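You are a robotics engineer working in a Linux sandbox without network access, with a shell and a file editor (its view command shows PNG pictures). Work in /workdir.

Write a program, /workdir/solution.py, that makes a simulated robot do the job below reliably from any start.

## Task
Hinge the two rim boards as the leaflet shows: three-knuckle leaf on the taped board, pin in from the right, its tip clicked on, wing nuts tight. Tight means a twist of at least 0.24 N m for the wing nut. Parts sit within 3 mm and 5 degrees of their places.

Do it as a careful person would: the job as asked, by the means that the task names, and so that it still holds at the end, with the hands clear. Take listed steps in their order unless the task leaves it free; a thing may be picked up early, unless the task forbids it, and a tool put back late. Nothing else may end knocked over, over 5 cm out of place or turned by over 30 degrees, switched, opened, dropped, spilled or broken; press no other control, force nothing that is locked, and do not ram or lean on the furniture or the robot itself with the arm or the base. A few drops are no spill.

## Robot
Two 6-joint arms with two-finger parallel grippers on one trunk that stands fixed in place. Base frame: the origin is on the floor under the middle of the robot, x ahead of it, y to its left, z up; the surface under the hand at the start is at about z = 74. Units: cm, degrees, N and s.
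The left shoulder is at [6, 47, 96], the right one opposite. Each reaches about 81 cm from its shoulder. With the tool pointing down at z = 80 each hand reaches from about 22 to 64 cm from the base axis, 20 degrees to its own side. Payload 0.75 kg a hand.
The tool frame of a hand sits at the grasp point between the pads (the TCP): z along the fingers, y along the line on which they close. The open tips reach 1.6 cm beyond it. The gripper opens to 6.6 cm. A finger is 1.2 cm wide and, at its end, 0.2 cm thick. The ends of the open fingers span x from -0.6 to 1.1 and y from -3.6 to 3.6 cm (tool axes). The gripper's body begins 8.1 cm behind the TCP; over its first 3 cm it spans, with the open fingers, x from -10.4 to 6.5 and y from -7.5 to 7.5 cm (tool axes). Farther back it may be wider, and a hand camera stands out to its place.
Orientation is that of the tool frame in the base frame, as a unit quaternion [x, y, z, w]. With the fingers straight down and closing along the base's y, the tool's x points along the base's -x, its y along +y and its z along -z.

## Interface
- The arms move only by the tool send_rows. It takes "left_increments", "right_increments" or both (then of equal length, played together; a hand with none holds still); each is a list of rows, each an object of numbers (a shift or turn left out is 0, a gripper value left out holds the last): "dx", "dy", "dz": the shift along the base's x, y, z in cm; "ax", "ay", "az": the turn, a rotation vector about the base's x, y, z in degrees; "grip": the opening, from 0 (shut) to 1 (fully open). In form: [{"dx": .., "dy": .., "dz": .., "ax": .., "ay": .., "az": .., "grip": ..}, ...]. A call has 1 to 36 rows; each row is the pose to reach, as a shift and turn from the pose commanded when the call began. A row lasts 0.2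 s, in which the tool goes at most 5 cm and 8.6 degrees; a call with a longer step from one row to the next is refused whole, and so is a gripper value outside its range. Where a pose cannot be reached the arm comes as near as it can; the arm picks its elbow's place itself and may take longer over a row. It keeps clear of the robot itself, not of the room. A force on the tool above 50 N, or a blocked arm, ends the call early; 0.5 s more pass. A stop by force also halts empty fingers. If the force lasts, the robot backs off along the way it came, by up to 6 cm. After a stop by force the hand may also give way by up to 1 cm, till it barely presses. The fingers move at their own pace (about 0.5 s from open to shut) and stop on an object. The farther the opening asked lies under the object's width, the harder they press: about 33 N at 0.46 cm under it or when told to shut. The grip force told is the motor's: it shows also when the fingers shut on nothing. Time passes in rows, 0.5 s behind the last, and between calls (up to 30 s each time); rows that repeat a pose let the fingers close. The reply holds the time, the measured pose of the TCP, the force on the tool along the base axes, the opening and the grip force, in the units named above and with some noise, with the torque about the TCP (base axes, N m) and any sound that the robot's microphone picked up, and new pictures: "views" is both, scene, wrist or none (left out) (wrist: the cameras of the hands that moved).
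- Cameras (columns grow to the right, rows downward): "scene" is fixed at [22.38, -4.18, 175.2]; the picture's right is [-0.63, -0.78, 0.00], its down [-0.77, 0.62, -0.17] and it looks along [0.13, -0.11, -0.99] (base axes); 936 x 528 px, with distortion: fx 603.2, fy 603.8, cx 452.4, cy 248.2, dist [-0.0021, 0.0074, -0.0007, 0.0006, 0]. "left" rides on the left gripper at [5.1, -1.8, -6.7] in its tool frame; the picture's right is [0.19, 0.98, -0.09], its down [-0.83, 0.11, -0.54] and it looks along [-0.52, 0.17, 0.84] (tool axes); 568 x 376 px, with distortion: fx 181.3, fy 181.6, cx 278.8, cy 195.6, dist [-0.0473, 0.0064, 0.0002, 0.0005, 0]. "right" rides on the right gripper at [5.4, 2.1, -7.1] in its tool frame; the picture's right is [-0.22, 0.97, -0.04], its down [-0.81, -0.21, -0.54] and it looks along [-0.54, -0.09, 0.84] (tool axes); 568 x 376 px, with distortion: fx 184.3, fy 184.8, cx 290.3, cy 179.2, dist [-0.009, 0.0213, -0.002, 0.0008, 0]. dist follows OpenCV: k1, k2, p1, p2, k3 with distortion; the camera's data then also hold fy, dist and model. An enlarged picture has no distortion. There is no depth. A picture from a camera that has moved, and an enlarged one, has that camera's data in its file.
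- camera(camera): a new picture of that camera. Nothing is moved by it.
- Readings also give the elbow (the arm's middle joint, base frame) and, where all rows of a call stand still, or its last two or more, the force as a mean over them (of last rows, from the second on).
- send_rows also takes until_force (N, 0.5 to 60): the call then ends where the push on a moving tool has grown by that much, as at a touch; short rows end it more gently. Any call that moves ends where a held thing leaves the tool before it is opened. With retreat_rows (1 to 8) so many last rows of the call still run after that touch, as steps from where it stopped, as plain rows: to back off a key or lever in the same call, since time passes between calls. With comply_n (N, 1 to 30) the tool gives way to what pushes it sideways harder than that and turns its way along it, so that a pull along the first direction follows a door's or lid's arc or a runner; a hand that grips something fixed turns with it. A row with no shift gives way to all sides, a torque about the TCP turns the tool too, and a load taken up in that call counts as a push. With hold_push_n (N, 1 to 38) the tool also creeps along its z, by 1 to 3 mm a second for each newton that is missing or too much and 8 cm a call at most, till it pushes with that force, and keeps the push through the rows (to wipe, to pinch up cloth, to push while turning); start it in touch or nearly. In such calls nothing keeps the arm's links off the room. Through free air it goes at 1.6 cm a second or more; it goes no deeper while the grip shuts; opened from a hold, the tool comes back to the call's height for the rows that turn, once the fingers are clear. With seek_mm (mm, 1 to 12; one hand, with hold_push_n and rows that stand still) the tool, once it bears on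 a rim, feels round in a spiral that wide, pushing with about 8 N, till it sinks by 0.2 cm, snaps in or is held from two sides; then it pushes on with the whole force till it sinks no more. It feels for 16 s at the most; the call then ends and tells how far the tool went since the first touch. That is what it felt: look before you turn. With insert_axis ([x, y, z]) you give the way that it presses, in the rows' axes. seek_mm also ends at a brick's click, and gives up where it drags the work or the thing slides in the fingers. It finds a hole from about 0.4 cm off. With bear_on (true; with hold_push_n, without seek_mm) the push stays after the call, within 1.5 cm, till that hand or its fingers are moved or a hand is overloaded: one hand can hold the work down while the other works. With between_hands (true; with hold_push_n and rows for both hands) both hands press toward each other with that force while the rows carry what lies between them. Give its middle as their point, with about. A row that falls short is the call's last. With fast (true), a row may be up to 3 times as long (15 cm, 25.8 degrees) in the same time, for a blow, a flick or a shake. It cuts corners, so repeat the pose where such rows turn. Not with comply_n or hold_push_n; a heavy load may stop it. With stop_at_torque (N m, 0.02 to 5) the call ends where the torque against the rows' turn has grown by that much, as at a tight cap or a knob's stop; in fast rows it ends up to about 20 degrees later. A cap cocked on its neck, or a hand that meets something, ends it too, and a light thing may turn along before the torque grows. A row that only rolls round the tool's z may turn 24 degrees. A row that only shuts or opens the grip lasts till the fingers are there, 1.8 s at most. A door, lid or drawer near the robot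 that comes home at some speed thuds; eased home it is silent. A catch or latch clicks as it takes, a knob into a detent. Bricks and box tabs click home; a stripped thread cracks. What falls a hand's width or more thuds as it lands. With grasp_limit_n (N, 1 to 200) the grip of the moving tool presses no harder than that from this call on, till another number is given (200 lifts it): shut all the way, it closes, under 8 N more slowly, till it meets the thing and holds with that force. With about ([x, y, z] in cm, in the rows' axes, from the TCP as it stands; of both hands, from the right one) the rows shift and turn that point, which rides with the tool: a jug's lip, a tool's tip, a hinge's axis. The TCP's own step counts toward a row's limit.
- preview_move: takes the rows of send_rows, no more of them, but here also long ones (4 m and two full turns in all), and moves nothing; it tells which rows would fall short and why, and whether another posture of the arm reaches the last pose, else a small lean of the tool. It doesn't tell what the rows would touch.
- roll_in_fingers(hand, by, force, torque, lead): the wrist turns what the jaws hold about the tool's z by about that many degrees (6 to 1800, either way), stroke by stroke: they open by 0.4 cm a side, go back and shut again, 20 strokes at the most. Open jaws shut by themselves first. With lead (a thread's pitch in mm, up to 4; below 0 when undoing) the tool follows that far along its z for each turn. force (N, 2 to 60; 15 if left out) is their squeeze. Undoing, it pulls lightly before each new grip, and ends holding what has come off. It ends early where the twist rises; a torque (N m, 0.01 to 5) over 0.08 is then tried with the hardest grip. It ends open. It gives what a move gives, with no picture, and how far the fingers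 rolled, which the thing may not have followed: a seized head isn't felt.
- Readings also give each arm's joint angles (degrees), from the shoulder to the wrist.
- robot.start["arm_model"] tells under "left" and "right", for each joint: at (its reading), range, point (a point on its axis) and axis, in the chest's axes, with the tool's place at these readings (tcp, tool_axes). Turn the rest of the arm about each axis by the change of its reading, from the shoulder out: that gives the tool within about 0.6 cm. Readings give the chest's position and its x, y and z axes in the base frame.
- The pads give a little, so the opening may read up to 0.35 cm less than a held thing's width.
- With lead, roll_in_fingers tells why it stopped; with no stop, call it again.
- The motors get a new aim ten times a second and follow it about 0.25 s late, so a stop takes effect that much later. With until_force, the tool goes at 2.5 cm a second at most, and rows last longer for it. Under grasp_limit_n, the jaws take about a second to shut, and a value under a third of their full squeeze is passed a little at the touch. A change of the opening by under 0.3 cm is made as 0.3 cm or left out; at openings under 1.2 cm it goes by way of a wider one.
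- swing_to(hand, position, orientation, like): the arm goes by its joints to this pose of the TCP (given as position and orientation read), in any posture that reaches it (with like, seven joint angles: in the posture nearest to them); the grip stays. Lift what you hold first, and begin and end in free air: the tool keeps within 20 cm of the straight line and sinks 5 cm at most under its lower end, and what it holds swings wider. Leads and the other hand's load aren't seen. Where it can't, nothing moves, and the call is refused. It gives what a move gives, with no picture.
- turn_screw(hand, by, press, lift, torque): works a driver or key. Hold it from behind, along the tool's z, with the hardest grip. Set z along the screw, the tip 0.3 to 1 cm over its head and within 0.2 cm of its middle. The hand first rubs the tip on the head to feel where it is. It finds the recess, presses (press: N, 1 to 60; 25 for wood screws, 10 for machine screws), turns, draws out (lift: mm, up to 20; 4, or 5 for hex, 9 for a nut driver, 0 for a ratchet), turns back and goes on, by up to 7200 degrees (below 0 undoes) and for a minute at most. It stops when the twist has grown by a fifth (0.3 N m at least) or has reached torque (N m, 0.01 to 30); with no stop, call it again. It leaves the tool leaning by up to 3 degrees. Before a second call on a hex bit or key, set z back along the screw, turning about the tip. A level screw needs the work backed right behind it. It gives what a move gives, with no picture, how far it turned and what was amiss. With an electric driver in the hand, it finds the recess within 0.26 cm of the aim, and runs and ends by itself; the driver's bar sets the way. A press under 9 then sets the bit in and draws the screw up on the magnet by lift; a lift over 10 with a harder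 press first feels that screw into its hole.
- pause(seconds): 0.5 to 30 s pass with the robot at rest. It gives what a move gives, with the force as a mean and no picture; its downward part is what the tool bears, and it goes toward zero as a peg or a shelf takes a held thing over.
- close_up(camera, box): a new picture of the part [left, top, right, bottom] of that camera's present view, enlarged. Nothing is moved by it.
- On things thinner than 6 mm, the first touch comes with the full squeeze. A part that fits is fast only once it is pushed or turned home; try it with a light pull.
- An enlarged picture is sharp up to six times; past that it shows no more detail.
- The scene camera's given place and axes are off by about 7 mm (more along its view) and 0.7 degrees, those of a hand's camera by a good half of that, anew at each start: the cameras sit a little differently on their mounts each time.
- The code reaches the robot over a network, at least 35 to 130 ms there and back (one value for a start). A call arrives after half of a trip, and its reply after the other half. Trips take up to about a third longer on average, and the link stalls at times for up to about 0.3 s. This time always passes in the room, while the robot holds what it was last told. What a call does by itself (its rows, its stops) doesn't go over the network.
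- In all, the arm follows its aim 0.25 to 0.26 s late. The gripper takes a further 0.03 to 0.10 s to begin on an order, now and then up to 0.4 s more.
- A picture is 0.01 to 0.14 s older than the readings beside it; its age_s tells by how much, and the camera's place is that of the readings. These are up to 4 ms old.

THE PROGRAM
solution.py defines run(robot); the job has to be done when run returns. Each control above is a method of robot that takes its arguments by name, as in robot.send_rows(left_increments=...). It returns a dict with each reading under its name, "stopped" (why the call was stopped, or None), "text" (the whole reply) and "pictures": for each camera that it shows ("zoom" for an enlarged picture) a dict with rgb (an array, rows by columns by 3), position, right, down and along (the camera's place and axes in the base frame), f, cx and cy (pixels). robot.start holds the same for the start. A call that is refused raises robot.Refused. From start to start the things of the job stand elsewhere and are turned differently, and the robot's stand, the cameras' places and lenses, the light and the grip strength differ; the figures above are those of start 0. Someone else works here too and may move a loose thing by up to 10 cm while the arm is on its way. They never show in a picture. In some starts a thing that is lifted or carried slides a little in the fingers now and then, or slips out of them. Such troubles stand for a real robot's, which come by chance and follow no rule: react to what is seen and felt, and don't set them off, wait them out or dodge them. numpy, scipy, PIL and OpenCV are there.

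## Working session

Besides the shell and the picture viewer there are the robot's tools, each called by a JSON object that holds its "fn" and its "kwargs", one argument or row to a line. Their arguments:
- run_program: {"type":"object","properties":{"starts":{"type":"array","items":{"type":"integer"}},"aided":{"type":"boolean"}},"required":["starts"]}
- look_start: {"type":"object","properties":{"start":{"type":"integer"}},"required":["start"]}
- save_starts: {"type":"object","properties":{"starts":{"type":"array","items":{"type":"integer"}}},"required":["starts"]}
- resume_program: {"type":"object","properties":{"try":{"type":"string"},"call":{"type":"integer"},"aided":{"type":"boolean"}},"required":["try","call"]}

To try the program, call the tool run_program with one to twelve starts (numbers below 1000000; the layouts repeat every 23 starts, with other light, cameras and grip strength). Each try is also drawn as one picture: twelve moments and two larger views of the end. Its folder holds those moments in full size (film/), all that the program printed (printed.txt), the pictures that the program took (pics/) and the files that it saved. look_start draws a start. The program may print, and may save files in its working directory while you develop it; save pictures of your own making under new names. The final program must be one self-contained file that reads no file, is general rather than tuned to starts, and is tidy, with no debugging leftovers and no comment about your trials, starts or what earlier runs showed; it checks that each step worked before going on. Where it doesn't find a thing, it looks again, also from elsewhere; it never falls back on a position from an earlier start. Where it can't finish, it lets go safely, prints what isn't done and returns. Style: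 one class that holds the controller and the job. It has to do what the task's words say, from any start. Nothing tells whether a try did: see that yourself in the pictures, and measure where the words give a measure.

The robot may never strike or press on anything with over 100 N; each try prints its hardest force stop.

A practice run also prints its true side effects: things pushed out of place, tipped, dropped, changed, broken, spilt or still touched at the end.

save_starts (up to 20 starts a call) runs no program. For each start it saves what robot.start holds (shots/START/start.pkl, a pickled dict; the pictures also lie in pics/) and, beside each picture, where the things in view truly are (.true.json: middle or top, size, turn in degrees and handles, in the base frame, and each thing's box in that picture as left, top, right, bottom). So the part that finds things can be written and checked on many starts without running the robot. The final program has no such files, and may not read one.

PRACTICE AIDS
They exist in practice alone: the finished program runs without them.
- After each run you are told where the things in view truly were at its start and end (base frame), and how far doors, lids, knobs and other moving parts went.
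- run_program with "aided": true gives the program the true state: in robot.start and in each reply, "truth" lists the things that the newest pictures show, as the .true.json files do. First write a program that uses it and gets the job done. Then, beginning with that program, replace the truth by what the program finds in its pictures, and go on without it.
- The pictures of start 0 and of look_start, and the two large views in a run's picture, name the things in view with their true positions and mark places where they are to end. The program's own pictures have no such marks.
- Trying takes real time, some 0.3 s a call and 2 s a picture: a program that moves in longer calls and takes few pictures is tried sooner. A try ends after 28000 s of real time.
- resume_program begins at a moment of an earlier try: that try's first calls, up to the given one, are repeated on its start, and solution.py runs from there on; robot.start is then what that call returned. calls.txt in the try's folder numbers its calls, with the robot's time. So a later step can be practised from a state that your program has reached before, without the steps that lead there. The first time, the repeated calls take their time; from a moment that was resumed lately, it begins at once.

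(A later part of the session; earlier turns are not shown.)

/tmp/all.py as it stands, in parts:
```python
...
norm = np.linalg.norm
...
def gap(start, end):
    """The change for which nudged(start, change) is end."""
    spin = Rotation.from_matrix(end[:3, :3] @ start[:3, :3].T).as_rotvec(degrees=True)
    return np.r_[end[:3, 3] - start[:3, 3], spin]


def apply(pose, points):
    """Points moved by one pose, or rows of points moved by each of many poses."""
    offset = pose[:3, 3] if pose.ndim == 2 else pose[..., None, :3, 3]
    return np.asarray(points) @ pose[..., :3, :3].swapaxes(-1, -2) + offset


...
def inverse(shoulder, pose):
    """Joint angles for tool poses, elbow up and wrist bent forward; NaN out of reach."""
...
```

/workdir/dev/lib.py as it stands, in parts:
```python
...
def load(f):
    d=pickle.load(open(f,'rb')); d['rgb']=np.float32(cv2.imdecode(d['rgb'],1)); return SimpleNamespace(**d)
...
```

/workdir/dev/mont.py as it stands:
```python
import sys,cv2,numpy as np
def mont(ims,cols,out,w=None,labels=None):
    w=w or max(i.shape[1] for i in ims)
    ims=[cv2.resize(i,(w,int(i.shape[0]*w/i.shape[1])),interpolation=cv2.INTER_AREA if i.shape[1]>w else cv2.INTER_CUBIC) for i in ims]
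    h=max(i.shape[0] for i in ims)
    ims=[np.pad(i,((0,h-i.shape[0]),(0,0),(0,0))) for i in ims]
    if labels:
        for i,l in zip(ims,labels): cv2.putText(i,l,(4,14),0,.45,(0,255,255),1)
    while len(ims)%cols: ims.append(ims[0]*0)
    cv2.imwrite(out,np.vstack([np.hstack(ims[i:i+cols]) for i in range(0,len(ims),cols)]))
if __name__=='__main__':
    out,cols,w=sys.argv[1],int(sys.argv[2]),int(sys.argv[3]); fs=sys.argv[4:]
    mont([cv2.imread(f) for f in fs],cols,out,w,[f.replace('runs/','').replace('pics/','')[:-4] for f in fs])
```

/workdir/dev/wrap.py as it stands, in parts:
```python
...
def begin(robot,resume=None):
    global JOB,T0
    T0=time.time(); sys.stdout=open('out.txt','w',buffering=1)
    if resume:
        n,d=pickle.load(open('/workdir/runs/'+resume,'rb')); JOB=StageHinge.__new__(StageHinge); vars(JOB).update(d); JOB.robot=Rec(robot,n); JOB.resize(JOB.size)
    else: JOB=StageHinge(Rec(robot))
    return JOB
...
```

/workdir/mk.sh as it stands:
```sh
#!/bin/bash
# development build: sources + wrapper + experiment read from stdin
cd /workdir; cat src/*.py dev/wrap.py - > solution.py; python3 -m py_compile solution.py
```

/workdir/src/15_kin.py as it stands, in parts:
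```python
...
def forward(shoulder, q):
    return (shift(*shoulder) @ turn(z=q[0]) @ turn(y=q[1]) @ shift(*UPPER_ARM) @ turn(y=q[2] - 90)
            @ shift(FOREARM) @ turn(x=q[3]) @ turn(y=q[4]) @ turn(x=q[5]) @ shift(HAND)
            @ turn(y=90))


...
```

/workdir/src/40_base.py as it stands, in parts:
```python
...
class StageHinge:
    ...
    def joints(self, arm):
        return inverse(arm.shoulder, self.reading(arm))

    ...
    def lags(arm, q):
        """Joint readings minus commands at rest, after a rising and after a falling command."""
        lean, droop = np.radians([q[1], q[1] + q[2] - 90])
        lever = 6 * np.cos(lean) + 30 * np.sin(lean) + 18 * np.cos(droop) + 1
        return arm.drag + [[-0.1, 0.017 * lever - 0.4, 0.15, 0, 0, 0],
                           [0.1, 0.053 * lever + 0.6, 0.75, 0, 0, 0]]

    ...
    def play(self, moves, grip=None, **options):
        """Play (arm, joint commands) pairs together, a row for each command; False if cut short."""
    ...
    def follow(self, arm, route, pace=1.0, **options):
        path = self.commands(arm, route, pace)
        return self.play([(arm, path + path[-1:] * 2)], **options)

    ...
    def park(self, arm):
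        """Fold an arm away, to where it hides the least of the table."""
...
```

```bash
cd /workdir && awk '{n=$1; sub("#","",n); if ((n+0>=421 && n+0<=441) || (n+0>=474 && n+0<=487) || (n+0>=514 && n+0<=530)|| (n+0>=642 && n+0<=656)) print}' runs/035_start1/out.txt | tr -s ' ' | cut -c1-150; cat dev/wrap.py; sed -n '421,433p' runs/035_start1/calls.txt | cut -c1-250
```

```text
#421 locate board [ 0.02 -0.01 0.01 -0.07 -0.06 0.07] 0.963
#422 creep settle [-0.05 -0.12 -0.4 ]
#423 creep settle [ 0.1 -0. -0.03]
#424 creep settle [0.1 0.1 0.1]
#425 creep settle [-0.03 0.06 0. ]
#426 creep settle [-0.03 0.06 0. ]
#427 creep settle [-0.1 0.04 0. ]
#428 creep settle [-0.03 0. -0.21]
#429 creep settle [ 0.04 -0. -0.25]
#430 creep settle [-0.42 0.24 -0.18]
#431 creep settle [-0.32 0.22 -0.17]
 #432 ['stopped in row 2 (right hand): the held thing left the tool; the commanded pose is now the measured one']
#432 creep settle [ 0.42 -0.36 -0.72]
#434 creep settle [ 0.34 -0.38 -0.52]
#435 creep settle [-0.07 -0.24 -0.53]
#436 nut on [-0.01 -0.17 -0.06] [4.6, 2.7, 1.6]
#437 creep settle [0. 0. 0.3]
#438 creep settle [-0.21 0.25 0.24]
#439 creep settle [-0.04 0.11 0.12]
#440 nut pull 16.0 [-0.1 -0.32 -0.26] 0.243 [-3.6, -3.0, -3.3]
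#441 OFFER FAILED nut
#474 sight nut 0.819 [ 0.02 -0.04 0.01 0.46 -0.71 0.37] h 0.67 [-1. -0. -0.01] 1.0
#476 creep settle [-0.11 0.05 -0.46]
#477 creep settle [-0.13 0.02 -0.42]
#478 creep settle [-0.12 -0.01 -0.37]
#479 creep settle [-0.13 -0.02 -0.35]
#480 creep settle [-0.15 -0.03 -0.32]
#482 creep settle [-0.2 0.02 -1.12]
#483 creep settle [-0.17 -0.01 -1.09]
#484 creep settle [-0.21 -0.04 -1.04]
#485 creep settle [-0.21 -0.07 -1.01]
#486 at grip [ 0.28 0.1 0.96 3.34 -3.22 -0.53]
#487 LOST AT PICK 0.0 1.177
#514 sight nut 0.834 [ -0.02 -0.07 0.04 -16.16 -3.31 -0.07] h 0.676 [-0.96 0.28 -0.01] 1.0
#516 creep settle [-0.06 -0.06 -0.66]
#517 creep settle [-0.16 -0.1 -0.61]
#518 creep settle [-0.19 -0.13 -0.57]
#519 creep settle [-0.17 -0.11 -0.51]
#520 creep settle [-0.21 -0.13 -0.46]
#522 creep settle [-0.21 -0.05 -1.27]
#523 creep settle [-0.15 -0.06 -1.24]
#524 creep settle [-0.21 -0.08 -1.17]
#525 creep settle [-0.24 -0.09 -1.13]
#526 creep settle [-0.29 -0.16 -1.38]
#527 creep settle [-0.31 -0.19 -1.31]
#528 creep settle [-0.43 -0.17 -1.17]
#529 at grip [ 0.27 0.18 0.43 6.44 -7.27 -0.01]
#642 locate board [ 0.02 -0.03 -0.02 -0.03 0.02 -0.05] 0.95
#643 creep settle [-0.14 -0.21 -0.84]
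#644 creep settle [-0.18 -0.26 -0.81]
#645 creep settle [-0.22 -0.31 -0.76]
#646 creep settle [-0.17 -0.26 -0.77]
#647 creep settle [-0.03 -0.21 -0.67]
#648 creep settle [ 0.09 -0.19 -0.64]
#649 creep settle [ 0.06 -0.23 -0.64]
#650 creep settle [ 0.08 -0.22 -0.67]
#651 creep settle [ 0.16 -0.23 -0.62]
#656 at drop [ 0.08 -0.01 0.2 0.18 -0.04 -0.1 ]


# ======== development wrapper
import pickle, sys, time, os, traceback, copy
np.set_printoptions(precision=2,suppress=True,linewidth=200)
class Rec:
    def __init__(s,robot,n=0):
        s._r=robot; s.start=robot.start; s.Refused=robot.Refused; s.n=n; s.calls=[]
    def __getattr__(s,name):
        def f(**kw):
            try: o=getattr(s._r,name)(**kw)
            except s.Refused as e: print('  REFUSED',name,e); raise
            s.n+=1; s.calls.append((s.n,name,kw,{k:v for k,v in o.items() if k!='pictures'}))
            if o.get('truth'): s.truth=o['truth']
            ex=[l for l in o['text'].split('\n') if not l.startswith(('left_','right_','chest','t:','left joints','right joints','taken','stops so far')) and 'times; it has' not in l and 'mean' not in l]
            if ex: print(f'  #{s.n}',ex)
            return o
        return f
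def log(*a): print(f'#{JOB.robot.n}',*[round(float(x),3) if isinstance(x,(float,np.floating)) else x for x in a])
_photo=StageHinge.photo
def photo(self,arm,target,radius):
    v=_photo(self,arm,target,radius); v.n=self.robot.n; v.cam=arm.name if arm else 'scene'
    os.makedirs('v',exist_ok=True)
    pickle.dump(dict(vars(v),rgb=cv2.imencode('.jpg',v.rgb.astype('u1'),[1,97,cv2.IMWRITE_JPEG_SAMPLING_FACTOR,cv2.IMWRITE_JPEG_SAMPLING_FACTOR_444])[1],tools=[self.tool(a) for a in self.arms],widths=[self.width(a) for a in self.arms],board=self.board,size=self.size),open(f'v/{v.n:04d}.pkl','wb'))
    return v
StageHinge.photo=photo
def show(view,items,tag=''):
    im=np.clip(view.rgb[:,:,::-1]*1.25,0,255).astype('u1').copy()
    for sh,T in items:
        T=inv(view.pose)@T; p,_=outline(view,sh,T,500)
        for u in project(view,apply(T,p)): im[int(round(u[1])),int(round(u[0]))]=(0,255,0)
    os.makedirs('o',exist_ok=True); cv2.imwrite(f'o/{view.n:04d}_{tag}.jpg',im)
def checkpoint(tag):
    d={k:v for k,v in vars(JOB).items() if k!='robot'}
    pickle.dump((JOB.robot.n,d),open(f'ck_{tag}.pkl','wb')); log('CHECKPOINT',tag,'t',JOB.state['t'],'real',round(time.time()-T0))
def begin(robot,resume=None):
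    global JOB,T0
    T0=time.time(); sys.stdout=open('out.txt','w',buffering=1)
    if resume:
        n,d=pickle.load(open('/workdir/runs/'+resume,'rb')); JOB=StageHinge.__new__(StageHinge); vars(JOB).update(d); JOB.robot=Rec(robot,n); JOB.resize(JOB.size)
    else: JOB=StageHinge(Rec(robot))
    return JOB
def upgrade(j):
    j.table=j.board[2,3]-3.7*j.size; j.loose,j.fitted,j.ghosts=[],[],[]; j.bare=np.zeros(GRID.shape[:2],bool); j.heights=j.ceiling=np.full(GRID.shape[:2],85.0,np.float32)
def tr(name,near):
    c=[t for t in JOB.robot.truth if name in t['name']] if isinstance(JOB.robot.truth,list) else JOB.robot.truth
    t=min(c,key=lambda t:norm(np.array(t['centre'])-near)) if c else None
    return t and (t['centre'],t['yaw'],t['tilt'],t['foot_top_z'])
def st(a,tag=''):
    j=JOB; T=inv(j.board)@j.tool(a); log(tag,'tool',T[:3,3],'load',apply(T,a.load.hold[:3,3]) if a.load else '','F',np.array(j.state[a.name+'_force']),np.array(j.state[a.name+'_torque']),'w',j.width(a))
_play=StageHinge.play
def play(self,moves,grip=None,**o):
    r=_play(self,moves,grip,**o)
    with open('lags.txt','a') as f:
        for a,_ in moves:
            if a.aim is not None: print(self.robot.n,a.side,*a.aim,*self.joints(a),*self.state[a.name+'_force'],*self.state[a.name+'_torque'],file=f)
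    return r
StageHinge.play=play
def go(robot,ck=None):
    j=begin(robot,ck)
    if ck and 'ck_cal' in ck: upgrade(j)
    j.heard=''; j.random=getattr(j,'random',np.random.default_rng(0)); j.done=len(j.fitted)
    for a in j.arms: a.bearing=None
    try:
        if ck and 'ck_cal' in ck: j.align_scene(); j.survey(); checkpoint('s0')
        j.run()
    except Exception: traceback.print_exc(file=sys.stdout)
    log('END',j.done,'t',j.state['t'],'real',round(time.time()-T0))
421 669.1 s close_up
422 672.6 s send_rows
423 673.6 s send_rows
424 674.6 s send_rows
425 675.6 s send_rows
426 676.6 s send_rows
427 677.6 s send_rows
428 678.6 s send_rows
429 679.6 s send_rows
430 680.6 s send_rows
431 681.6 s send_rows
432 683.3 s send_rows
433 684.1 s swing_to
```

```bash
cd /workdir && python3 - <<E
import numpy as np
np.set_printoptions(precision=2,suppress=True,linewidth=200)
d=np.loadtxt('runs/035_start1/lags.txt')
for r in d:
    if 421<=r[0]<=433 or 474<=r[0]<=487 or 642<=r[0]<=652: print(int(r[0]),r[8:14],'lag',r[8:14]-r[2:8],'F',r[14:17])
E
python3 dev/mont.py dev/a.jpg 4 360 runs/035_start1/o/04{19,20,21,74}*.jpg runs/035_start1/o/0{492,514,532,640,641,642,589,592}*.jpg
```

```text
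422 [ 39.61  47.77  72.06  44.05  33.46 103.98] lag [ 0.02  0.29  0.47  0.59 -0.45 -0.6 ] F [ 0.7 -0.3  2.8]
423 [ 39.55  47.78  72.97  45.53  32.8  101.85] lag [ 0.    1.74  0.14  0.61 -0.12 -0.94] F [ 7.8  4.9 -0.5]
424 [ 39.51  47.75  73.34  45.88  32.44 101.33] lag [ 0.02  1.41  0.13  0.17 -0.03 -0.49] F [1.7 1.7 0.5]
425 [ 39.45  47.71  73.44  46.53  32.1  100.56] lag [-0.05  1.    0.23  0.41 -0.11 -0.79] F [2.  2.5 0.8]
426 [ 39.45  47.71  73.44  46.53  32.1  100.56] lag [-0.15  0.96  0.23  0.42 -0.02 -0.86] F [1.8 0.  0.9]
427 [ 39.47  47.75  73.37  46.4   31.9  100.79] lag [-0.18  0.95  0.16  0.26 -0.15 -0.62] F [4.3 3.4 0.6]
428 [ 39.56  47.72  73.48  46.46  31.8  100.78] lag [-0.19  1.05  0.27  0.5  -0.29 -0.9 ] F [ 0.  -1.3  1.2]
429 [39.57 47.76 73.98 47.61 31.3  99.59] lag [-0.2   0.82 -0.01  0.43 -0.05 -0.67] F [4.  1.3 1.7]
430 [39.17 47.72 74.79 49.96 29.89 96.65] lag [-0.44  1.67 -0.16  0.43 -0.27 -0.75] F [8.1 5.2 1.1]
431 [39.27 47.63 74.9  49.7  29.88 97.47] lag [-0.74  2.08 -0.03  1.01 -0.35 -1.14] F [10.2  5.2 -1.1]
475 [ 47.33  42.78  76.12  -0.22  60.74 -58.08] lag [-0.11  0.48 -0.01 -0.24  0.16  0.2 ] F [-3.9 -4.3  2.2]
476 [ 47.37  44.37  77.62  -0.49  57.52 -57.64] lag [-0.22  0.11 -0.69 -0.12  1.08  0.32] F [ 2.5  2.1 16.2]
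477 [ 47.39  43.94  78.57  -0.55  56.18 -57.58] lag [-0.3   1.19 -0.57 -0.17  1.1   0.27] F [3.1 2.1 8.9]
478 [ 47.44  43.43  79.71  -0.6   54.64 -57.5 ] lag [-0.36  0.25 -0.17 -0.2   0.72  0.23] F [ 3.  -0.8 13. ]
479 [ 47.46  43.12  80.39  -0.69  53.68 -57.35] lag [-0.41  1.29 -0.17 -0.28  0.79  0.3 ] F [4.1 0.3 8.1]
480 [ 47.48  42.84  81.04  -0.78  52.73 -57.11] lag [-0.47  0.72 -0.16 -0.36  0.76  0.45] F [ 2.9 -1.  11.3]
481 [ 47.48  42.64  81.46  -0.75  52.17 -57.13] lag [-0.55  1.39 -0.34 -0.32  0.99  0.33] F [5.2 2.  7. ]
482 [ 47.39  44.03  78.4   -0.68  56.26 -57.77] lag [-0.1  -1.    0.96 -0.43  0.4   0.45] F [-14.7 -18.8  16.8]
483 [ 47.36  43.64  79.26  -0.48  55.11 -57.65] lag [-0.23  1.21  0.12 -0.22  0.98  0.45] F [1.  0.4 8.4]
484 [ 47.29  42.99  80.69  -0.34  53.08 -57.78] lag [-0.35  0.    0.37 -0.07  0.68  0.25] F [-0.9 -2.7 15.9]
485 [ 47.34  42.57  81.64  -0.4   51.73 -57.63] lag [-0.38  1.17 -0.05 -0.12  1.07  0.32] F [ 1.2 -1.8  9.4]
486 [ 47.34  41.91  83.14  -0.56  49.5  -57.45] lag [-0.42  0.93  0.31 -0.26  0.57  0.43] F [ 2.4 -2.1  9.7]
487 [ 47.75  41.9   83.24  -0.53  49.07 -57.64] lag [-0.02  0.91  0.41 -0.23  0.14  0.25] F [ 0.4 -0.6  1.1]
643 [  55.2    47.79   71.45  -44.59   34.35 -118.5 ] lag [ 0.03 -0.05 -0.22  0.    0.12 -0.26] F [1.4 3.6 5.4]
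644 [  55.14   47.59   72.3   -46.02   33.12 -117.07] lag [-0.03  1.43 -0.67  0.56  0.26 -1.23] F [ 7.5 11.   2.8]
645 [  55.22   47.48   73.21  -48.55   32.05 -114.26] lag [ 0.05  0.83 -0.94 -0.02  0.31 -0.74] F [ 4.6 11.1  7. ]
646 [  55.23   47.11   74.3   -50.32   31.05 -112.02] lag [ 0.03  1.25 -0.93 -0.18  0.17 -0.39] F [ 8.1 11.5  4.3]
647 [  55.33   46.74   75.77  -53.12   29.82 -108.86] lag [ 0.13  0.28 -0.69 -0.54  0.08 -0.06] F [ 6.6 10.3  8.4]
648 [  55.34   46.23   77.52  -56.69   28.17 -104.65] lag [ 0.24  1.09 -0.52 -0.46  0.1   0.  ] F [6.4 9.7 3. ]
649 [ 55.26  45.85  79.36 -62.24  26.11 -98.66] lag [ 0.29  1.21 -0.68 -0.18  0.24 -0.53] F [3.3 9.2 3.9]
650 [ 55.15  45.39  81.43 -69.16  24.22 -90.91] lag [ 0.31  1.12 -0.82  0.48  0.4  -1.13] F [4.4 9.1 3.4]
651 [ 54.99  44.91  84.77 -83.64  21.98 -75.07] lag [ 0.25  1.08 -0.69 -0.21  0.49 -0.3 ] F [2.7 8.1 3.7]
```

View /workdir/dev/a.jpg

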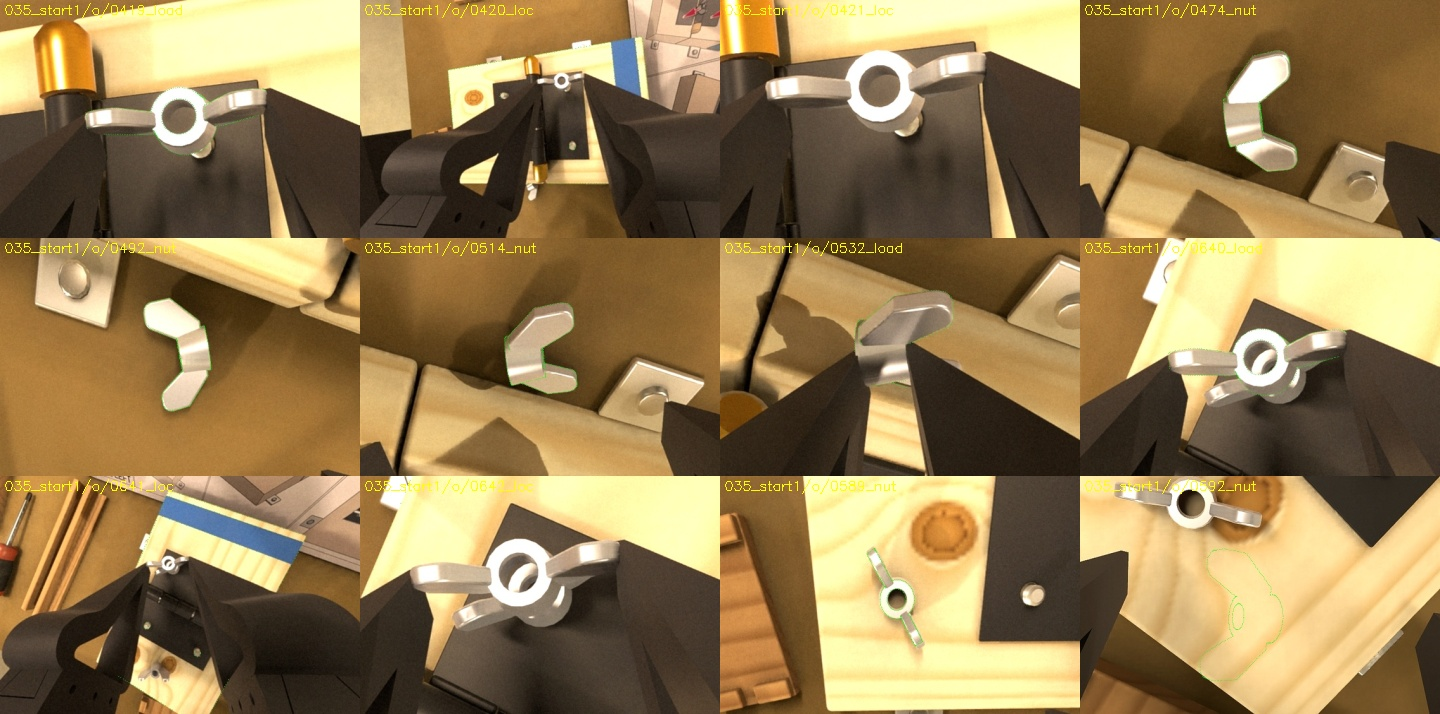

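```bash
cd /workdir && grep -hE "nut pull|nut on|nut short" runs/033*/out.txt runs/034*/out.txt | tr -s ' ' | cut -c1-100 | head -50; ls runs | tr '\n' ' '
```

```text
#585 nut on [ 0.02 0.04 -0.14]
#588 nut pull 95 [ 0.05 0.04 -0.19] -0.01
#740 nut on [-0.03 0.03 -0. ]
#743 nut pull 95 [-0.02 0.04 -0.03] 0.008
#908 nut on [ 0.03 -0.01 0.13]
#911 nut pull 85 [ 0.05 -0.01 -0.13] 0.0
#1048 nut on [ 0.01 0.01 -0.17]
#1051 nut pull 95 [ 0. 0.02 -0.17] 0.001
#1025 nut on [-0.05 0.03 -0.13]
#1027 nut pull 65 [-0.53 0.85 0.47] 0.474
#1055 nut on [ 0.09 0.07 -0.17]
#1056 nut pull 0 [0.06 0.14 0.28] 0.449
#1129 nut on [ 0.04 -0.02 -0.1 ]
#1131 nut pull 10 [-0.04 -0.02 -0.1 ] 0.028
#1293 nut on [0.08 0.13 0.44]
#1296 nut pull 95 [0.31 0.08 0.83] 0.626
#1323 nut on [ 0.03 0.02 -0.1 ]
#1326 nut pull 95 [-0.1 0.05 -0.12] 0.009
#1469 nut on [0.08 0. 0.43]
#1472 nut pull 85 [0.09 0.05 0.86] 0.537
#1487 nut on [0.06 0.01 0.54]
#1490 nut pull 85 [-0.07 0. 1.08] 0.567
#1506 nut on [ 0.03 0.04 -0.11]
#1509 nut pull 90 [ 0.05 0. -0.16] 0.019
#456 nut on [ 0.02 -0. -0.09]
#458 nut pull 25 [-0.03 -0. -0.11] 0.01
#542 nut on [ 0.12 0.02 -0.02]
#544 nut pull 15 [ 0.27 -0.11 0.55] 0.531
#575 nut on [ 0.17 -0.02 0.07]
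#577 nut pull 15 [0.11 0.01 0.07] 0.036
#797 nut on [-0.15 -0.05 0.08]
#800 nut pull 10 [-0.15 0.18 0.44] 0.641
#897 nut on [ 0.03 -0.04 0.02]
#899 nut pull 15 [ 0. -0.11 0.07] 0.047
#1227 nut on [0.13 0.07 0.86]
#1229 nut pull 20 [-0.25 0.11 1.19] 0.473
#1251 nut on [ 0.03 -0.03 0.14]
#1254 nut pull 20 [-0.37 0.07 0.35] 0.312
002_start1 004_start0 006_start0 007_start0 008_start0 009_start0 009_start3 010_start0 011_start0 011_start11 011_start2 011_start3 012_start2 013_start0 013_start2 014_start2 015_start2 016_start2 017_start2 018_start2 019_start2 020_start0 020_start1 020_start11 020_start12 020_start3 020_start8 021_start0 022_start0 023_start0 024_start0 025_start0 026_start0 027_start0 028_start0 029_start0 030_start0 031_start0 032_start0 033_start0 034_start0 034_start1 034_start11 034_start12 034_start3 034_start8 035_start1 
```

```bash
cd /workdir && ./mk.sh <<E
def run(robot):
    j=begin(robot); a=j.right
    j.park(j.left)
    q0=np.array([39.6,38,72,44,33.5,104.])
    j.follow(a,[q0-[0,4,0,0,0,0],q0],0.5)
    for jt,st,n in ((1,0.1,30),(2,0.06,25),(2,-0.06,30),(0,0.04,12),(0,-0.04,16),(1,0.25,10)):
        print('joint',jt,st); b=j.joints(a)
        for i in range(n):
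            j.play([(a,[a.aim+st*np.eye(6)[jt]])])
            print(' ',j.joints(a)-b,'lag',(j.joints(a)-a.aim)[jt].round(2))
E
```

```text
(no output)
```

{"fn": "run_program", "kwargs": {
  "starts": [1],
  "aided": true
}}

```text
start 1: the program ran to its end; ended at 111 s after 127 calls; force stops 0; side effects: none; picture: runs/036_start1/film.png
truly, at the start (base frame, cm): three-knuckle stage hinge leaf middle [43.2, 21.3, 76.7], turned -55.0 degrees; two-knuckle stage hinge leaf middle [55.3, 18.2, 76.7], turned 89.0 degrees; ball-head pin middle [29.5, -1.2, 75.7], turned -4.0 degrees; pin tip middle [35.8, 11.2, 75.1], turned -10.0 degrees; wing nut middle [30.2, -11.8, 74.8], turned 17.0 degrees; wing nut middle [35.1, -18.7, 74.8], turned 77.0 degrees; wing nut middle [40.1, -9.8, 74.8], turned -75.0 degrees; wing nut middle [39.3, -22.1, 74.8], turned -93.0 degrees; pin rest middle [29.4, -1.5, 75.1], turned -94.0 degrees; leaf rest middle [49.5, 19.5, 75.1], turned -108.0 degrees; cross screwdriver middle [49.4, 30.1, 75.7], turned -14.0 degrees; leaflet middle [66.5, -3.2, 86.8], turned -104.0 degrees; cross-head screw middle [52.8, 36.7, 76.1], turned -100.0 degrees; cross-head screw middle [56.2, 36.1, 76.1], turned -100.0 degrees
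truly, at the end (base frame, cm): three-knuckle stage hinge leaf middle [43.2, 21.3, 76.7], turned -55.0 degrees; two-knuckle stage hinge leaf middle [55.3, 18.2, 76.7], turned 89.0 degrees; ball-head pin middle [29.5, -1.2, 75.7], turned -4.0 degrees; pin tip middle [35.8, 11.2, 75.1], turned -10.0 degrees; wing nut middle [30.2, -11.8, 74.8], turned 17.0 degrees; wing nut middle [35.1, -18.7, 74.8], turned 77.0 degrees; wing nut middle [40.1, -9.8, 74.8], turned -75.0 degrees; wing nut middle [39.3, -22.1, 74.8], turned -93.0 degrees; leaflet middle [66.5, -3.2, 86.8], turned -104.0 degrees; leaf rest middle [49.5, 19.5, 75.1], turned -108.0 degrees; pin rest middle [29.4, -1.5, 75.1], turned -94.0 degrees; wedge middle [47.3, 47.1, 75.0], turned -7.0 degrees; cross screwdriver middle [49.4, 30.1, 75.7], turned -14.0 degrees; eye hook middle [46.9, 61.3, 76.3], turned -62.0 degrees; cross-head screw middle [52.8, 36.7, 76.1], turned -100.0 degrees; cross-head screw middle [56.2, 36.1, 76.1], turned -100.0 degrees
```

```bash
cd /workdir && python3 - <<E
import re,numpy as np,cv2
rows=[];marks=[]
for l in open('runs/036_start1/out.txt'):
    if l.startswith('joint'): marks.append((len(rows),l.strip())); continue
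    m=re.findall(r'-?\d+\.\d*',l)
    if len(m)==7: rows.append(list(map(float,m)))
r=np.array(rows); im=np.full((600,1300,3),255,'u1')
cols=[(0,0,0),(0,0,255),(0,160,0),(255,0,255),(255,0,0),(0,200,200)]
for v in np.arange(-1.5,3.1,.5): y=int(400-v*120); cv2.line(im,(0,y),(1300,y),(220,220,220)); cv2.putText(im,str(v),(0,y),0,.4,(0,0,0))
for i,t in marks: cv2.line(im,(30+10*i,0),(30+10*i,600),(150,150,150)); cv2.putText(im,t,(32+10*i,15),0,.4,(0,0,0))
for k in range(6):
    for i in range(len(r)): cv2.circle(im,(35+10*i,int(400-r[i,k]*120)),2,cols[k],-1)
cv2.imwrite('dev/a.png',im)
E
```

```text
(no output)
```

View /workdir/dev/a.png

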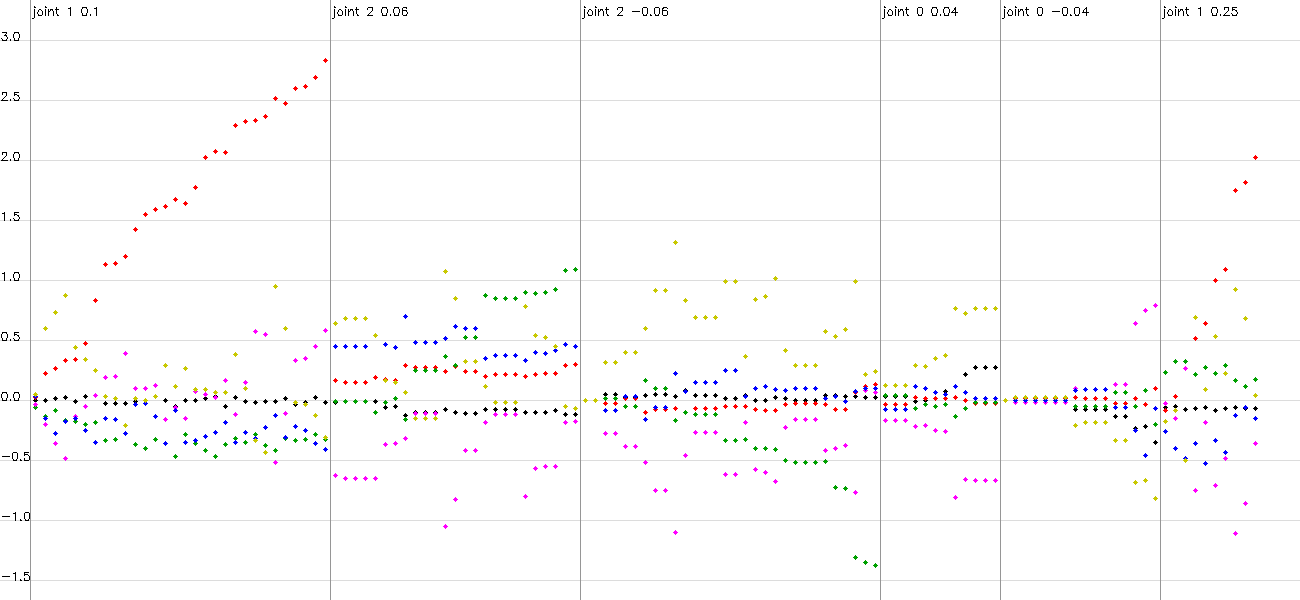

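```bash
cd /workdir && cat src/10_geom.py src/15_kin.py > /tmp/k.py && python3 - <<E
import sys; sys.path.insert(0,'/tmp')
from k import *
np.set_printoptions(precision=4,suppress=True,linewidth=200)
d=np.loadtxt('runs/036_start1/lags.txt'); d=d[d[:,1]==-1]
sh=np.array([6,-47,96.])
for i in range(31,75):
    T=forward(sh,d[i,2:8]); R=Rotation.from_matrix(T[:3,:3]); M=Rotation.from_matrix(forward(sh,d[i,8:14])[:3,:3])
    print(R.as_quat(), (M.as_quat()*1000).round(), 'JUMP' if np.abs(d[i,11:14]-d[i-1,11:14]).max()>.1 else '')
E
```

```text
[ 0.673   0.6224  0.3519 -0.1894] [ 675.  624.  344. -191.] JUMP
[ 0.6732  0.6224  0.3514 -0.1894] [ 675.  624.  344. -191.] 
[ 0.6734  0.6225  0.3509 -0.1895] [ 675.  624.  344. -191.] 
[ 0.6736  0.6225  0.3504 -0.1895] [ 675.  624.  344. -191.] 
[ 0.6738  0.6226  0.35   -0.1895] [ 674.  625.  344. -191.] JUMP
[ 0.674   0.6226  0.3495 -0.1895] [ 673.  625.  345. -191.] JUMP
[ 0.6742  0.6226  0.349  -0.1896] [ 673.  625.  345. -191.] 
[ 0.6744  0.6227  0.3485 -0.1896] [ 673.  626.  344. -192.] JUMP
[ 0.6746  0.6227  0.348  -0.1896] [ 674.  626.  343. -192.] JUMP
[ 0.6748  0.6228  0.3476 -0.1896] [ 674.  626.  343. -192.] 
[ 0.675   0.6228  0.3471 -0.1897] [ 674.  626.  343. -192.] 
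[ 0.6752  0.6228  0.3466 -0.1897] [ 678.  624.  339. -190.] JUMP
[ 0.6754  0.6229  0.3461 -0.1897] [ 677.  624.  339. -191.] JUMP
[ 0.6756  0.6229  0.3456 -0.1898] [ 676.  625.  339. -192.] JUMP
[ 0.6758  0.623   0.3452 -0.1898] [ 676.  625.  339. -192.] 
[ 0.6761  0.623   0.3447 -0.1898] [ 677.  625.  339. -192.] JUMP
[ 0.6763  0.623   0.3442 -0.1898] [ 676.  625.  339. -192.] JUMP
[ 0.6765  0.6231  0.3437 -0.1899] [ 676.  625.  339. -192.] 
[ 0.6767  0.6231  0.3432 -0.1899] [ 676.  625.  339. -192.] 
[ 0.6769  0.6231  0.3428 -0.1899] [ 679.  624.  337. -190.] JUMP
[ 0.6771  0.6232  0.3423 -0.1899] [ 678.  624.  337. -191.] JUMP
[ 0.6773  0.6232  0.3418 -0.19  ] [ 678.  624.  337. -191.] 
[ 0.6775  0.6233  0.3413 -0.19  ] [ 678.  625.  337. -191.] 
[ 0.6777  0.6233  0.3408 -0.19  ] [ 677.  626.  336. -192.] JUMP
[ 0.6779  0.6233  0.3403 -0.19  ] [ 677.  626.  336. -192.] 
[ 0.6777  0.6233  0.3408 -0.19  ] [ 677.  626.  336. -192.] 
[ 0.6775  0.6233  0.3413 -0.19  ] [ 677.  626.  336. -192.] 
[ 0.6773  0.6232  0.3418 -0.19  ] [ 678.  626.  336. -191.] JUMP
[ 0.6771  0.6232  0.3423 -0.1899] [ 678.  626.  336. -191.] 
[ 0.6769  0.6231  0.3428 -0.1899] [ 678.  626.  335. -191.] JUMP
[ 0.6767  0.6231  0.3432 -0.1899] [ 678.  626.  335. -191.] 
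[ 0.6765  0.6231  0.3437 -0.1899] [ 679.  625.  335. -190.] JUMP
[ 0.6763  0.623   0.3442 -0.1898] [ 680.  625.  334. -190.] JUMP
[ 0.6761  0.623   0.3447 -0.1898] [ 680.  625.  334. -190.] 
[ 0.6758  0.623   0.3452 -0.1898] [ 680.  625.  333. -190.] JUMP
[ 0.6756  0.6229  0.3456 -0.1898] [ 679.  624.  335. -192.] JUMP
[ 0.6754  0.6229  0.3461 -0.1897] [ 679.  624.  335. -193.] JUMP
[ 0.6752  0.6228  0.3466 -0.1897] [ 679.  624.  335. -193.] 
[ 0.675   0.6228  0.3471 -0.1897] [ 679.  624.  335. -193.] 
[ 0.6748  0.6228  0.3476 -0.1896] [ 679.  624.  335. -192.] JUMP
[ 0.6746  0.6227  0.348  -0.1896] [ 679.  624.  335. -192.] 
[ 0.6744  0.6227  0.3485 -0.1896] [ 677.  625.  338. -192.] JUMP
[ 0.6742  0.6226  0.349  -0.1896] [ 678.  624.  337. -191.] JUMP
[ 0.674   0.6226  0.3495 -0.1895] [ 678.  624.  337. -191.] 
```

```bash
cd /workdir && python3 - <<E
import sys; sys.path.insert(0,'/tmp')
from k import *
np.set_printoptions(precision=2,suppress=True,linewidth=250)
d=np.loadtxt('runs/036_start1/lags.txt'); d=d[d[:,1]==-1]
sh=np.array([6,-47,96.])
def sph(q):
    p=apply(forward(sh,q),(0.3,0,2))-sh
    return [np.arctan2(p[1],p[0])*62,norm(p),np.arcsin(p[2]/norm(p))*62]
a=np.array([sph(r[2:8]) for r in d]); m=np.array([sph(r[8:14]) for r in d])
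for lo,hi,k in ((0,31,0),(0,31,1),(0,31,2),(30,86,1),(30,86,0),(85,114,0),(85,114,1)):
    print(lo,hi,k,'cmd %.2f'%(a[hi-1,k]-a[lo,k]),((m[lo:hi,k]-m[lo,k])*100).round().astype(int))
E
```

```text
0 31 0 cmd 0.03 [  0   0  -7 -11 -10  -7  -4  -4  -5  -5  -5  -1   1   1 -11  -9 -10  -7  -5  -3  -7  -7  -4  -1   2 -10  -6  -4  -2   1  -3]
0 31 1 cmd -0.00 [ 0  1  7  8  8  9 13 16 17 17 17 15 16 16 21 19 18 22 23 24 19 19 20 22 23 16 19 20 20 22 25]
0 31 2 cmd -3.22 [   0    1  -15  -22  -26  -23  -33  -69  -93  -94 -104 -124 -136 -144 -143 -144 -152 -158 -181 -184 -189 -219 -218 -217 -215 -245 -239 -246 -248 -256 -266]
30 86 1 cmd 0.11 [  0 -14 -14 -14 -14 -13 -12 -13 -13 -21 -21 -21 -31 -30 -36 -36 -42 -41 -41 -41 -46 -46 -46 -47 -52 -52 -52 -52 -52 -52 -53 -53 -57 -59 -59 -57 -53 -53 -53 -53 -49 -49 -42 -43 -43 -43 -36 -36 -36 -36 -36 -28 -27 -10  -4  -3]
30 86 0 cmd -0.02 [  0   0   1   1   1   3   0   0  -2   1   1   1  -8  -4   1   1   3   4   4   4  -8  -3  -3  -2   3   3   3   3   3   3   0   0  -3  -3  -3  -4   6   6   6   6   0   0   3  -5  -5  -5  -1   0   0   0  -1  -2  -3 -10   0   1]
85 114 0 cmd -0.17 [  0  -1  -1  -1  -1  -1   4   5   3  15  20  20  20  20  20  20  20  20  20  20  14  14  14  14   6   6  -3  -4 -10]
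85 114 1 cmd -0.00 [ 0 -1 -1 -1 -1 -2 -1 -1 -2 -3 -3 -3 -3 -3 -3 -3 -3 -3 -3 -3 -3 -3 -3 -3 -3 -3  8  9 10]
```

```bash
cd /workdir && cat > dev/fr.py <<E
import sys,glob; sys.path.insert(0,'/tmp')
from k import *
def data(run):
    d=np.loadtxt(f'runs/{run}/lags.txt'); out=[]
    for a,b in zip(d,d[1:]):
        if a[1]!=b[1] or b[0]!=a[0]+1: continue
        sh=np.array([6,47*a[1],96.]); g=gap(forward(sh,a[2:8]),forward(sh,b[2:8]))
        if norm(g[3:])<0.01 and 0.001<norm(g[:3])<2: out.append((a,b))
    return out
E
python3 - <<E
import sys; sys.path.insert(0,'dev')
from fr import *
runs=['033_start0','034_start1','034_start8']
im=np.full((330*3,330*5,3),255,'u1')
for r,run in enumerate(runs):
    D=data(run)
    for j in range(5):
        lo,hi=[(-1,1),(-1,4),(-1,2),(-1.5,1.5),(-1.5,1.5)][j]
        X=lambda v:int(330*j+(v-lo)/(hi-lo)*320); Y=lambda v:int(330*r+165-v*200)
        cv2.line(im,(X(lo),Y(0)),(X(hi),Y(0)),(200,200,200))
        for v in np.arange(np.ceil(lo*2)/2,hi,.5): cv2.line(im,(X(v),Y(-.8)),(X(v),Y(.8)),(230,230,230)); cv2.putText(im,'%g'%v,(X(v),Y(-.78)),0,.3,(0,0,0))
        for v in (-.5,.5): cv2.line(im,(X(lo),Y(v)),(X(hi),Y(v)),(230,230,230))
        for a,b in D:
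            x=a[8+j]-b[2+j]; y=b[8+j]-a[8+j]
            if lo<x<hi and abs(y)<.8: cv2.circle(im,(X(x),Y(y)),1,(0,0,255) if a[1]>0 else (255,0,0),-1)
cv2.imwrite('dev/a.png',im)
E
```

```text
(no output)
```

View /workdir/dev/a.png

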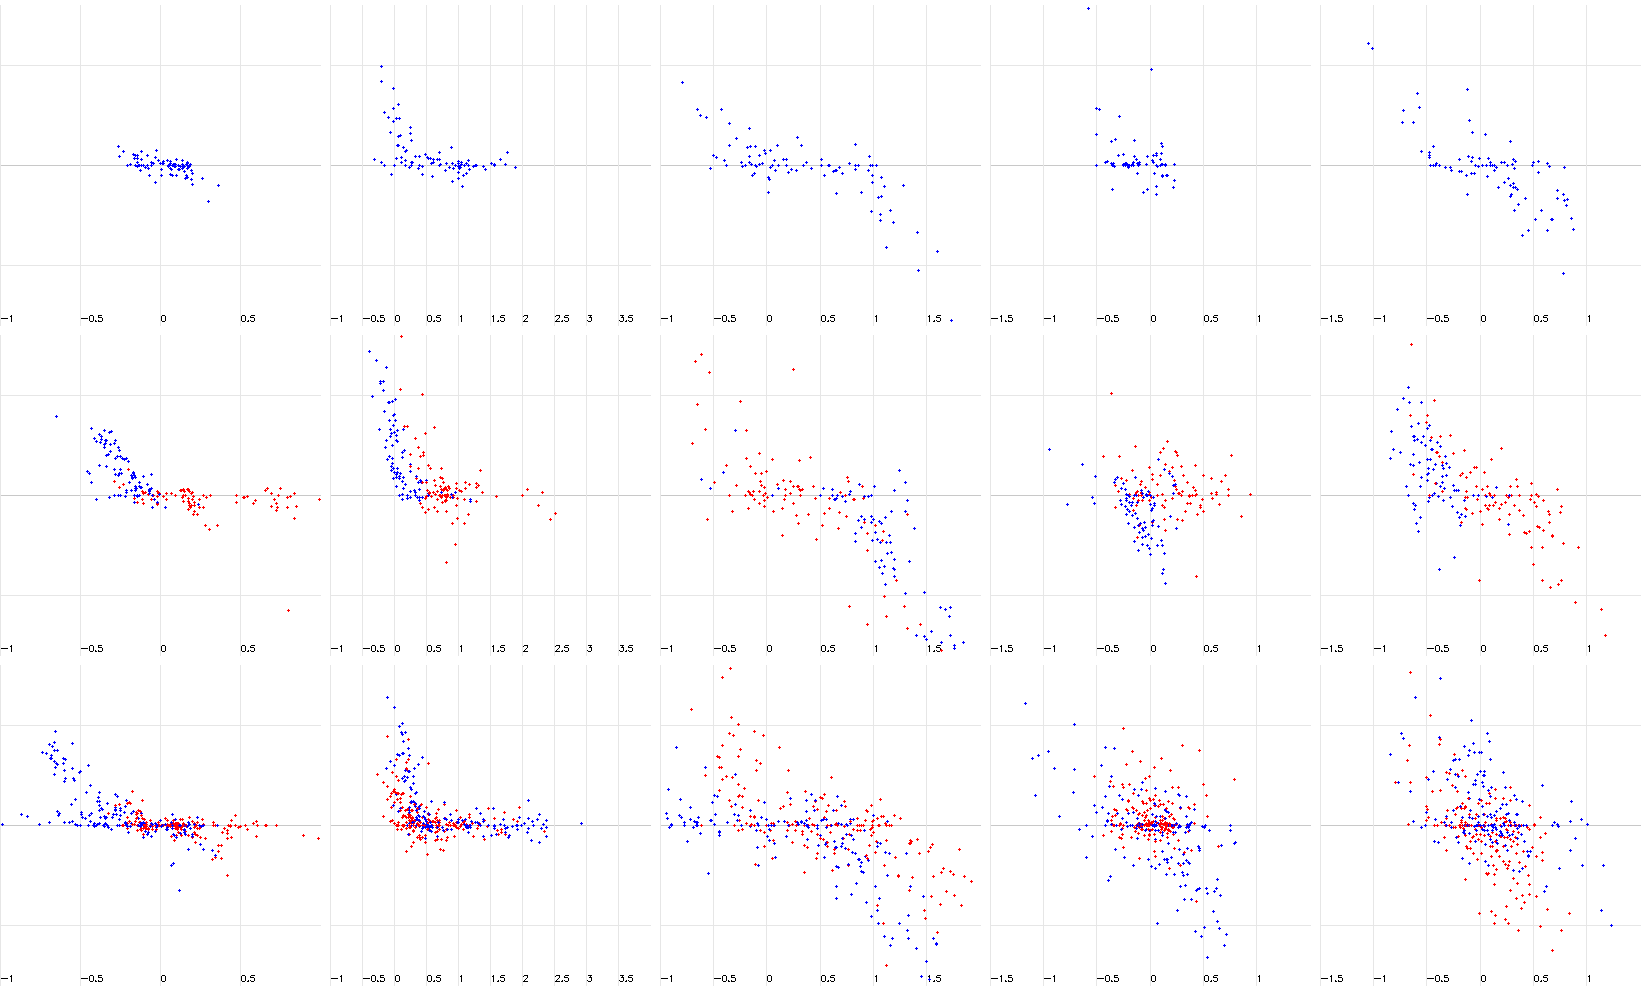

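```bash
cd /workdir && python3 - <<E
import sys; sys.path.insert(0,'dev')
from fr import *
np.set_printoptions(precision=2,suppress=True,linewidth=250)
d=np.loadtxt('runs/036_start1/lags.txt'); d=d[d[:,1]==-1][1:]
sh=np.array([6,-47,96.])
print(np.std(d[:,11:14]-d[:,5:8],axis=0))
E_=[]
for r in d:
    A=forward(sh,r[2:8]); q=r[2:8].copy(); q[3:]=r[11:14]; E_.append(gap(A,forward(sh,q))[3:]@A[:3,:3])
E_=np.array(E_)
for k in range(3): print((E_[:85,k]*10).round().astype(int))
E
python3 - <<E
import pickle
s=pickle.load(open('/workdir/shots/0/start.pkl','rb')); print(s.keys()); print(s['text'][:100])
E
```

```text
[0.29 0.19 0.35]
[ 3  1  0  0  1  0 -1  2  2  1  3  3  2 -1  2 -1  0  0  0  1 -1  0  0  1  1  0  1  1  0  0  3  3  3  3  4  4  3  6  4  4  4  3  4  5  5  3  3  3  3  2  3  3  3  4  4  4  4  2  2  4  4  2  2  2  4  4  5  5  5  5  5  4  4  4  4  4  5  5  5  3  3  3  3
  5  5]
[-1 -2 -2 -3 -1 -1  0  0  1  2  0  0  0 -1 -1 -1  0  0  0  0 -1  1  3  3 -3 -1  1  2  2  3 -1 -1 -1 -1 -2  0  0  0  1  1  1 -4 -3 -1 -1  1  2  2  2 -2 -1 -1 -1  1  1  1  1  0  0 -1 -1 -1 -3 -3 -5 -1 -1 -1 -1 -3 -3  0 -2 -2 -3  0  0  0  0 -1 -1 -1 -3
  1  1]
[-3  2  2  2  1  0  0 -1 -1 -2 -2 -2 -1 -1 -2 -1 -1 -1 -2 -1  0  0 -1 -2  3  2  0  0  0 -1  0  0  0  0 -1 -2 -2 -3 -3 -3 -3  1  1 -1 -1 -2 -2 -2 -2  0  0  0 -1 -3 -3 -3 -3 -2 -2 -2 -2 -1  0  0  1  1  1  1  1  2  2 -1  0  0  1 -1 -2 -2 -2 -1 -1  0  0
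  0  0]
dict_keys(['stopped', 'text', 't', 'left_position', 'left_orientation', 'left_force', 'left_torque', 'left_gripper_width', 'left_gripper_force', 'left_joint angles', 'left_elbow', 'right_position', 'right_orientation', 'right_force', 'right_torque', 'right_gripper_width', 'right_gripper_force', 'right_joint angles', 'right_elbow', 'chest position', 'chest axes', 'pictures', 'arm_model'])
t: 0.0
left_position: [28.86, -1.61, 96.53]
left_orientation: [0.001, 1.0, 0.006, -0.004]
left_force
```

```bash
cd /workdir && cat > dev/hyp.py <<E
import sys; sys.path.insert(0,'dev')
from fr import *
import itertools
np.set_printoptions(precision=3,suppress=True,linewidth=250)
d=np.loadtxt('runs/036_start1/lags.txt'); d=d[d[:,1]==-1][1:]
sh=np.array([6,-47,96.])
H={'none':lambda R:R}
H['quat2']=lambda R:Rotation.from_quat(Rotation.from_matrix(R).as_quat().round(2)).as_matrix()
H['rotvec']=lambda R:Rotation.from_rotvec(Rotation.from_matrix(R).as_rotvec().round(2)).as_matrix()
def svd(M): u,_,v=np.linalg.svd(M); return u@v
H['svd']=lambda R:svd(R.round(2))
def gs(R,a,b):
    M=R.round(2); O=np.zeros((3,3)); O[:,a]=M[:,a]/norm(M[:,a]); v=M[:,b]-O[:,a]*(O[:,a]@M[:,b]); O[:,b]=v/norm(v); c=3-a-b; O[:,c]=np.cross(O[:,(c+1)%3],O[:,(c+2)%3]); return O
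for a,b in itertools.permutations(range(3),2):
    H[f'col{a}{b}']=lambda R,a=a,b=b:gs(R,a,b); H[f'row{a}{b}']=lambda R,a=a,b=b:gs(R.T,a,b).T
for s in ('xyz','zyx','xzy','yxz','yzx','zxy','zyz','zxz'):
    for st in (0.573,0.5,1): H[f'{s}{st}']=lambda R,s=s,st=(np.degrees(.01) if st==.573 else st):Rotation.from_euler(s,st*(Rotation.from_matrix(R).as_euler(s,degrees=True)/st).round(),degrees=True).as_matrix()
res=[]
for k,h in H.items():
    e=[]
    for r in d:
        A=forward(sh,r[2:8]); A[:3,:3]=h(A[:3,:3]); e.append((r[8:14]-inverse(sh,A))[3:])
    res.append((np.diff(e,axis=0).std(),k,np.std(e,axis=0)))
for r in sorted(res,key=lambda r:r[0])[:6]: print(r)
E
python3 dev/hyp.py
```

```text
(np.float64(0.26340878560056297), 'none', array([0.29 , 0.19 , 0.355]))
(np.float64(0.34127904264579517), 'svd', array([0.365, 0.253, 0.438]))
(np.float64(0.3759124067714208), 'col10', array([0.415, 0.295, 0.472]))
(np.float64(0.3790586163964722), 'col01', array([0.415, 0.295, 0.49 ]))
(np.float64(0.3836877683473873), 'row01', array([0.517, 0.33 , 0.612]))
(np.float64(0.3843545924220032), 'row10', array([0.515, 0.293, 0.607]))
```

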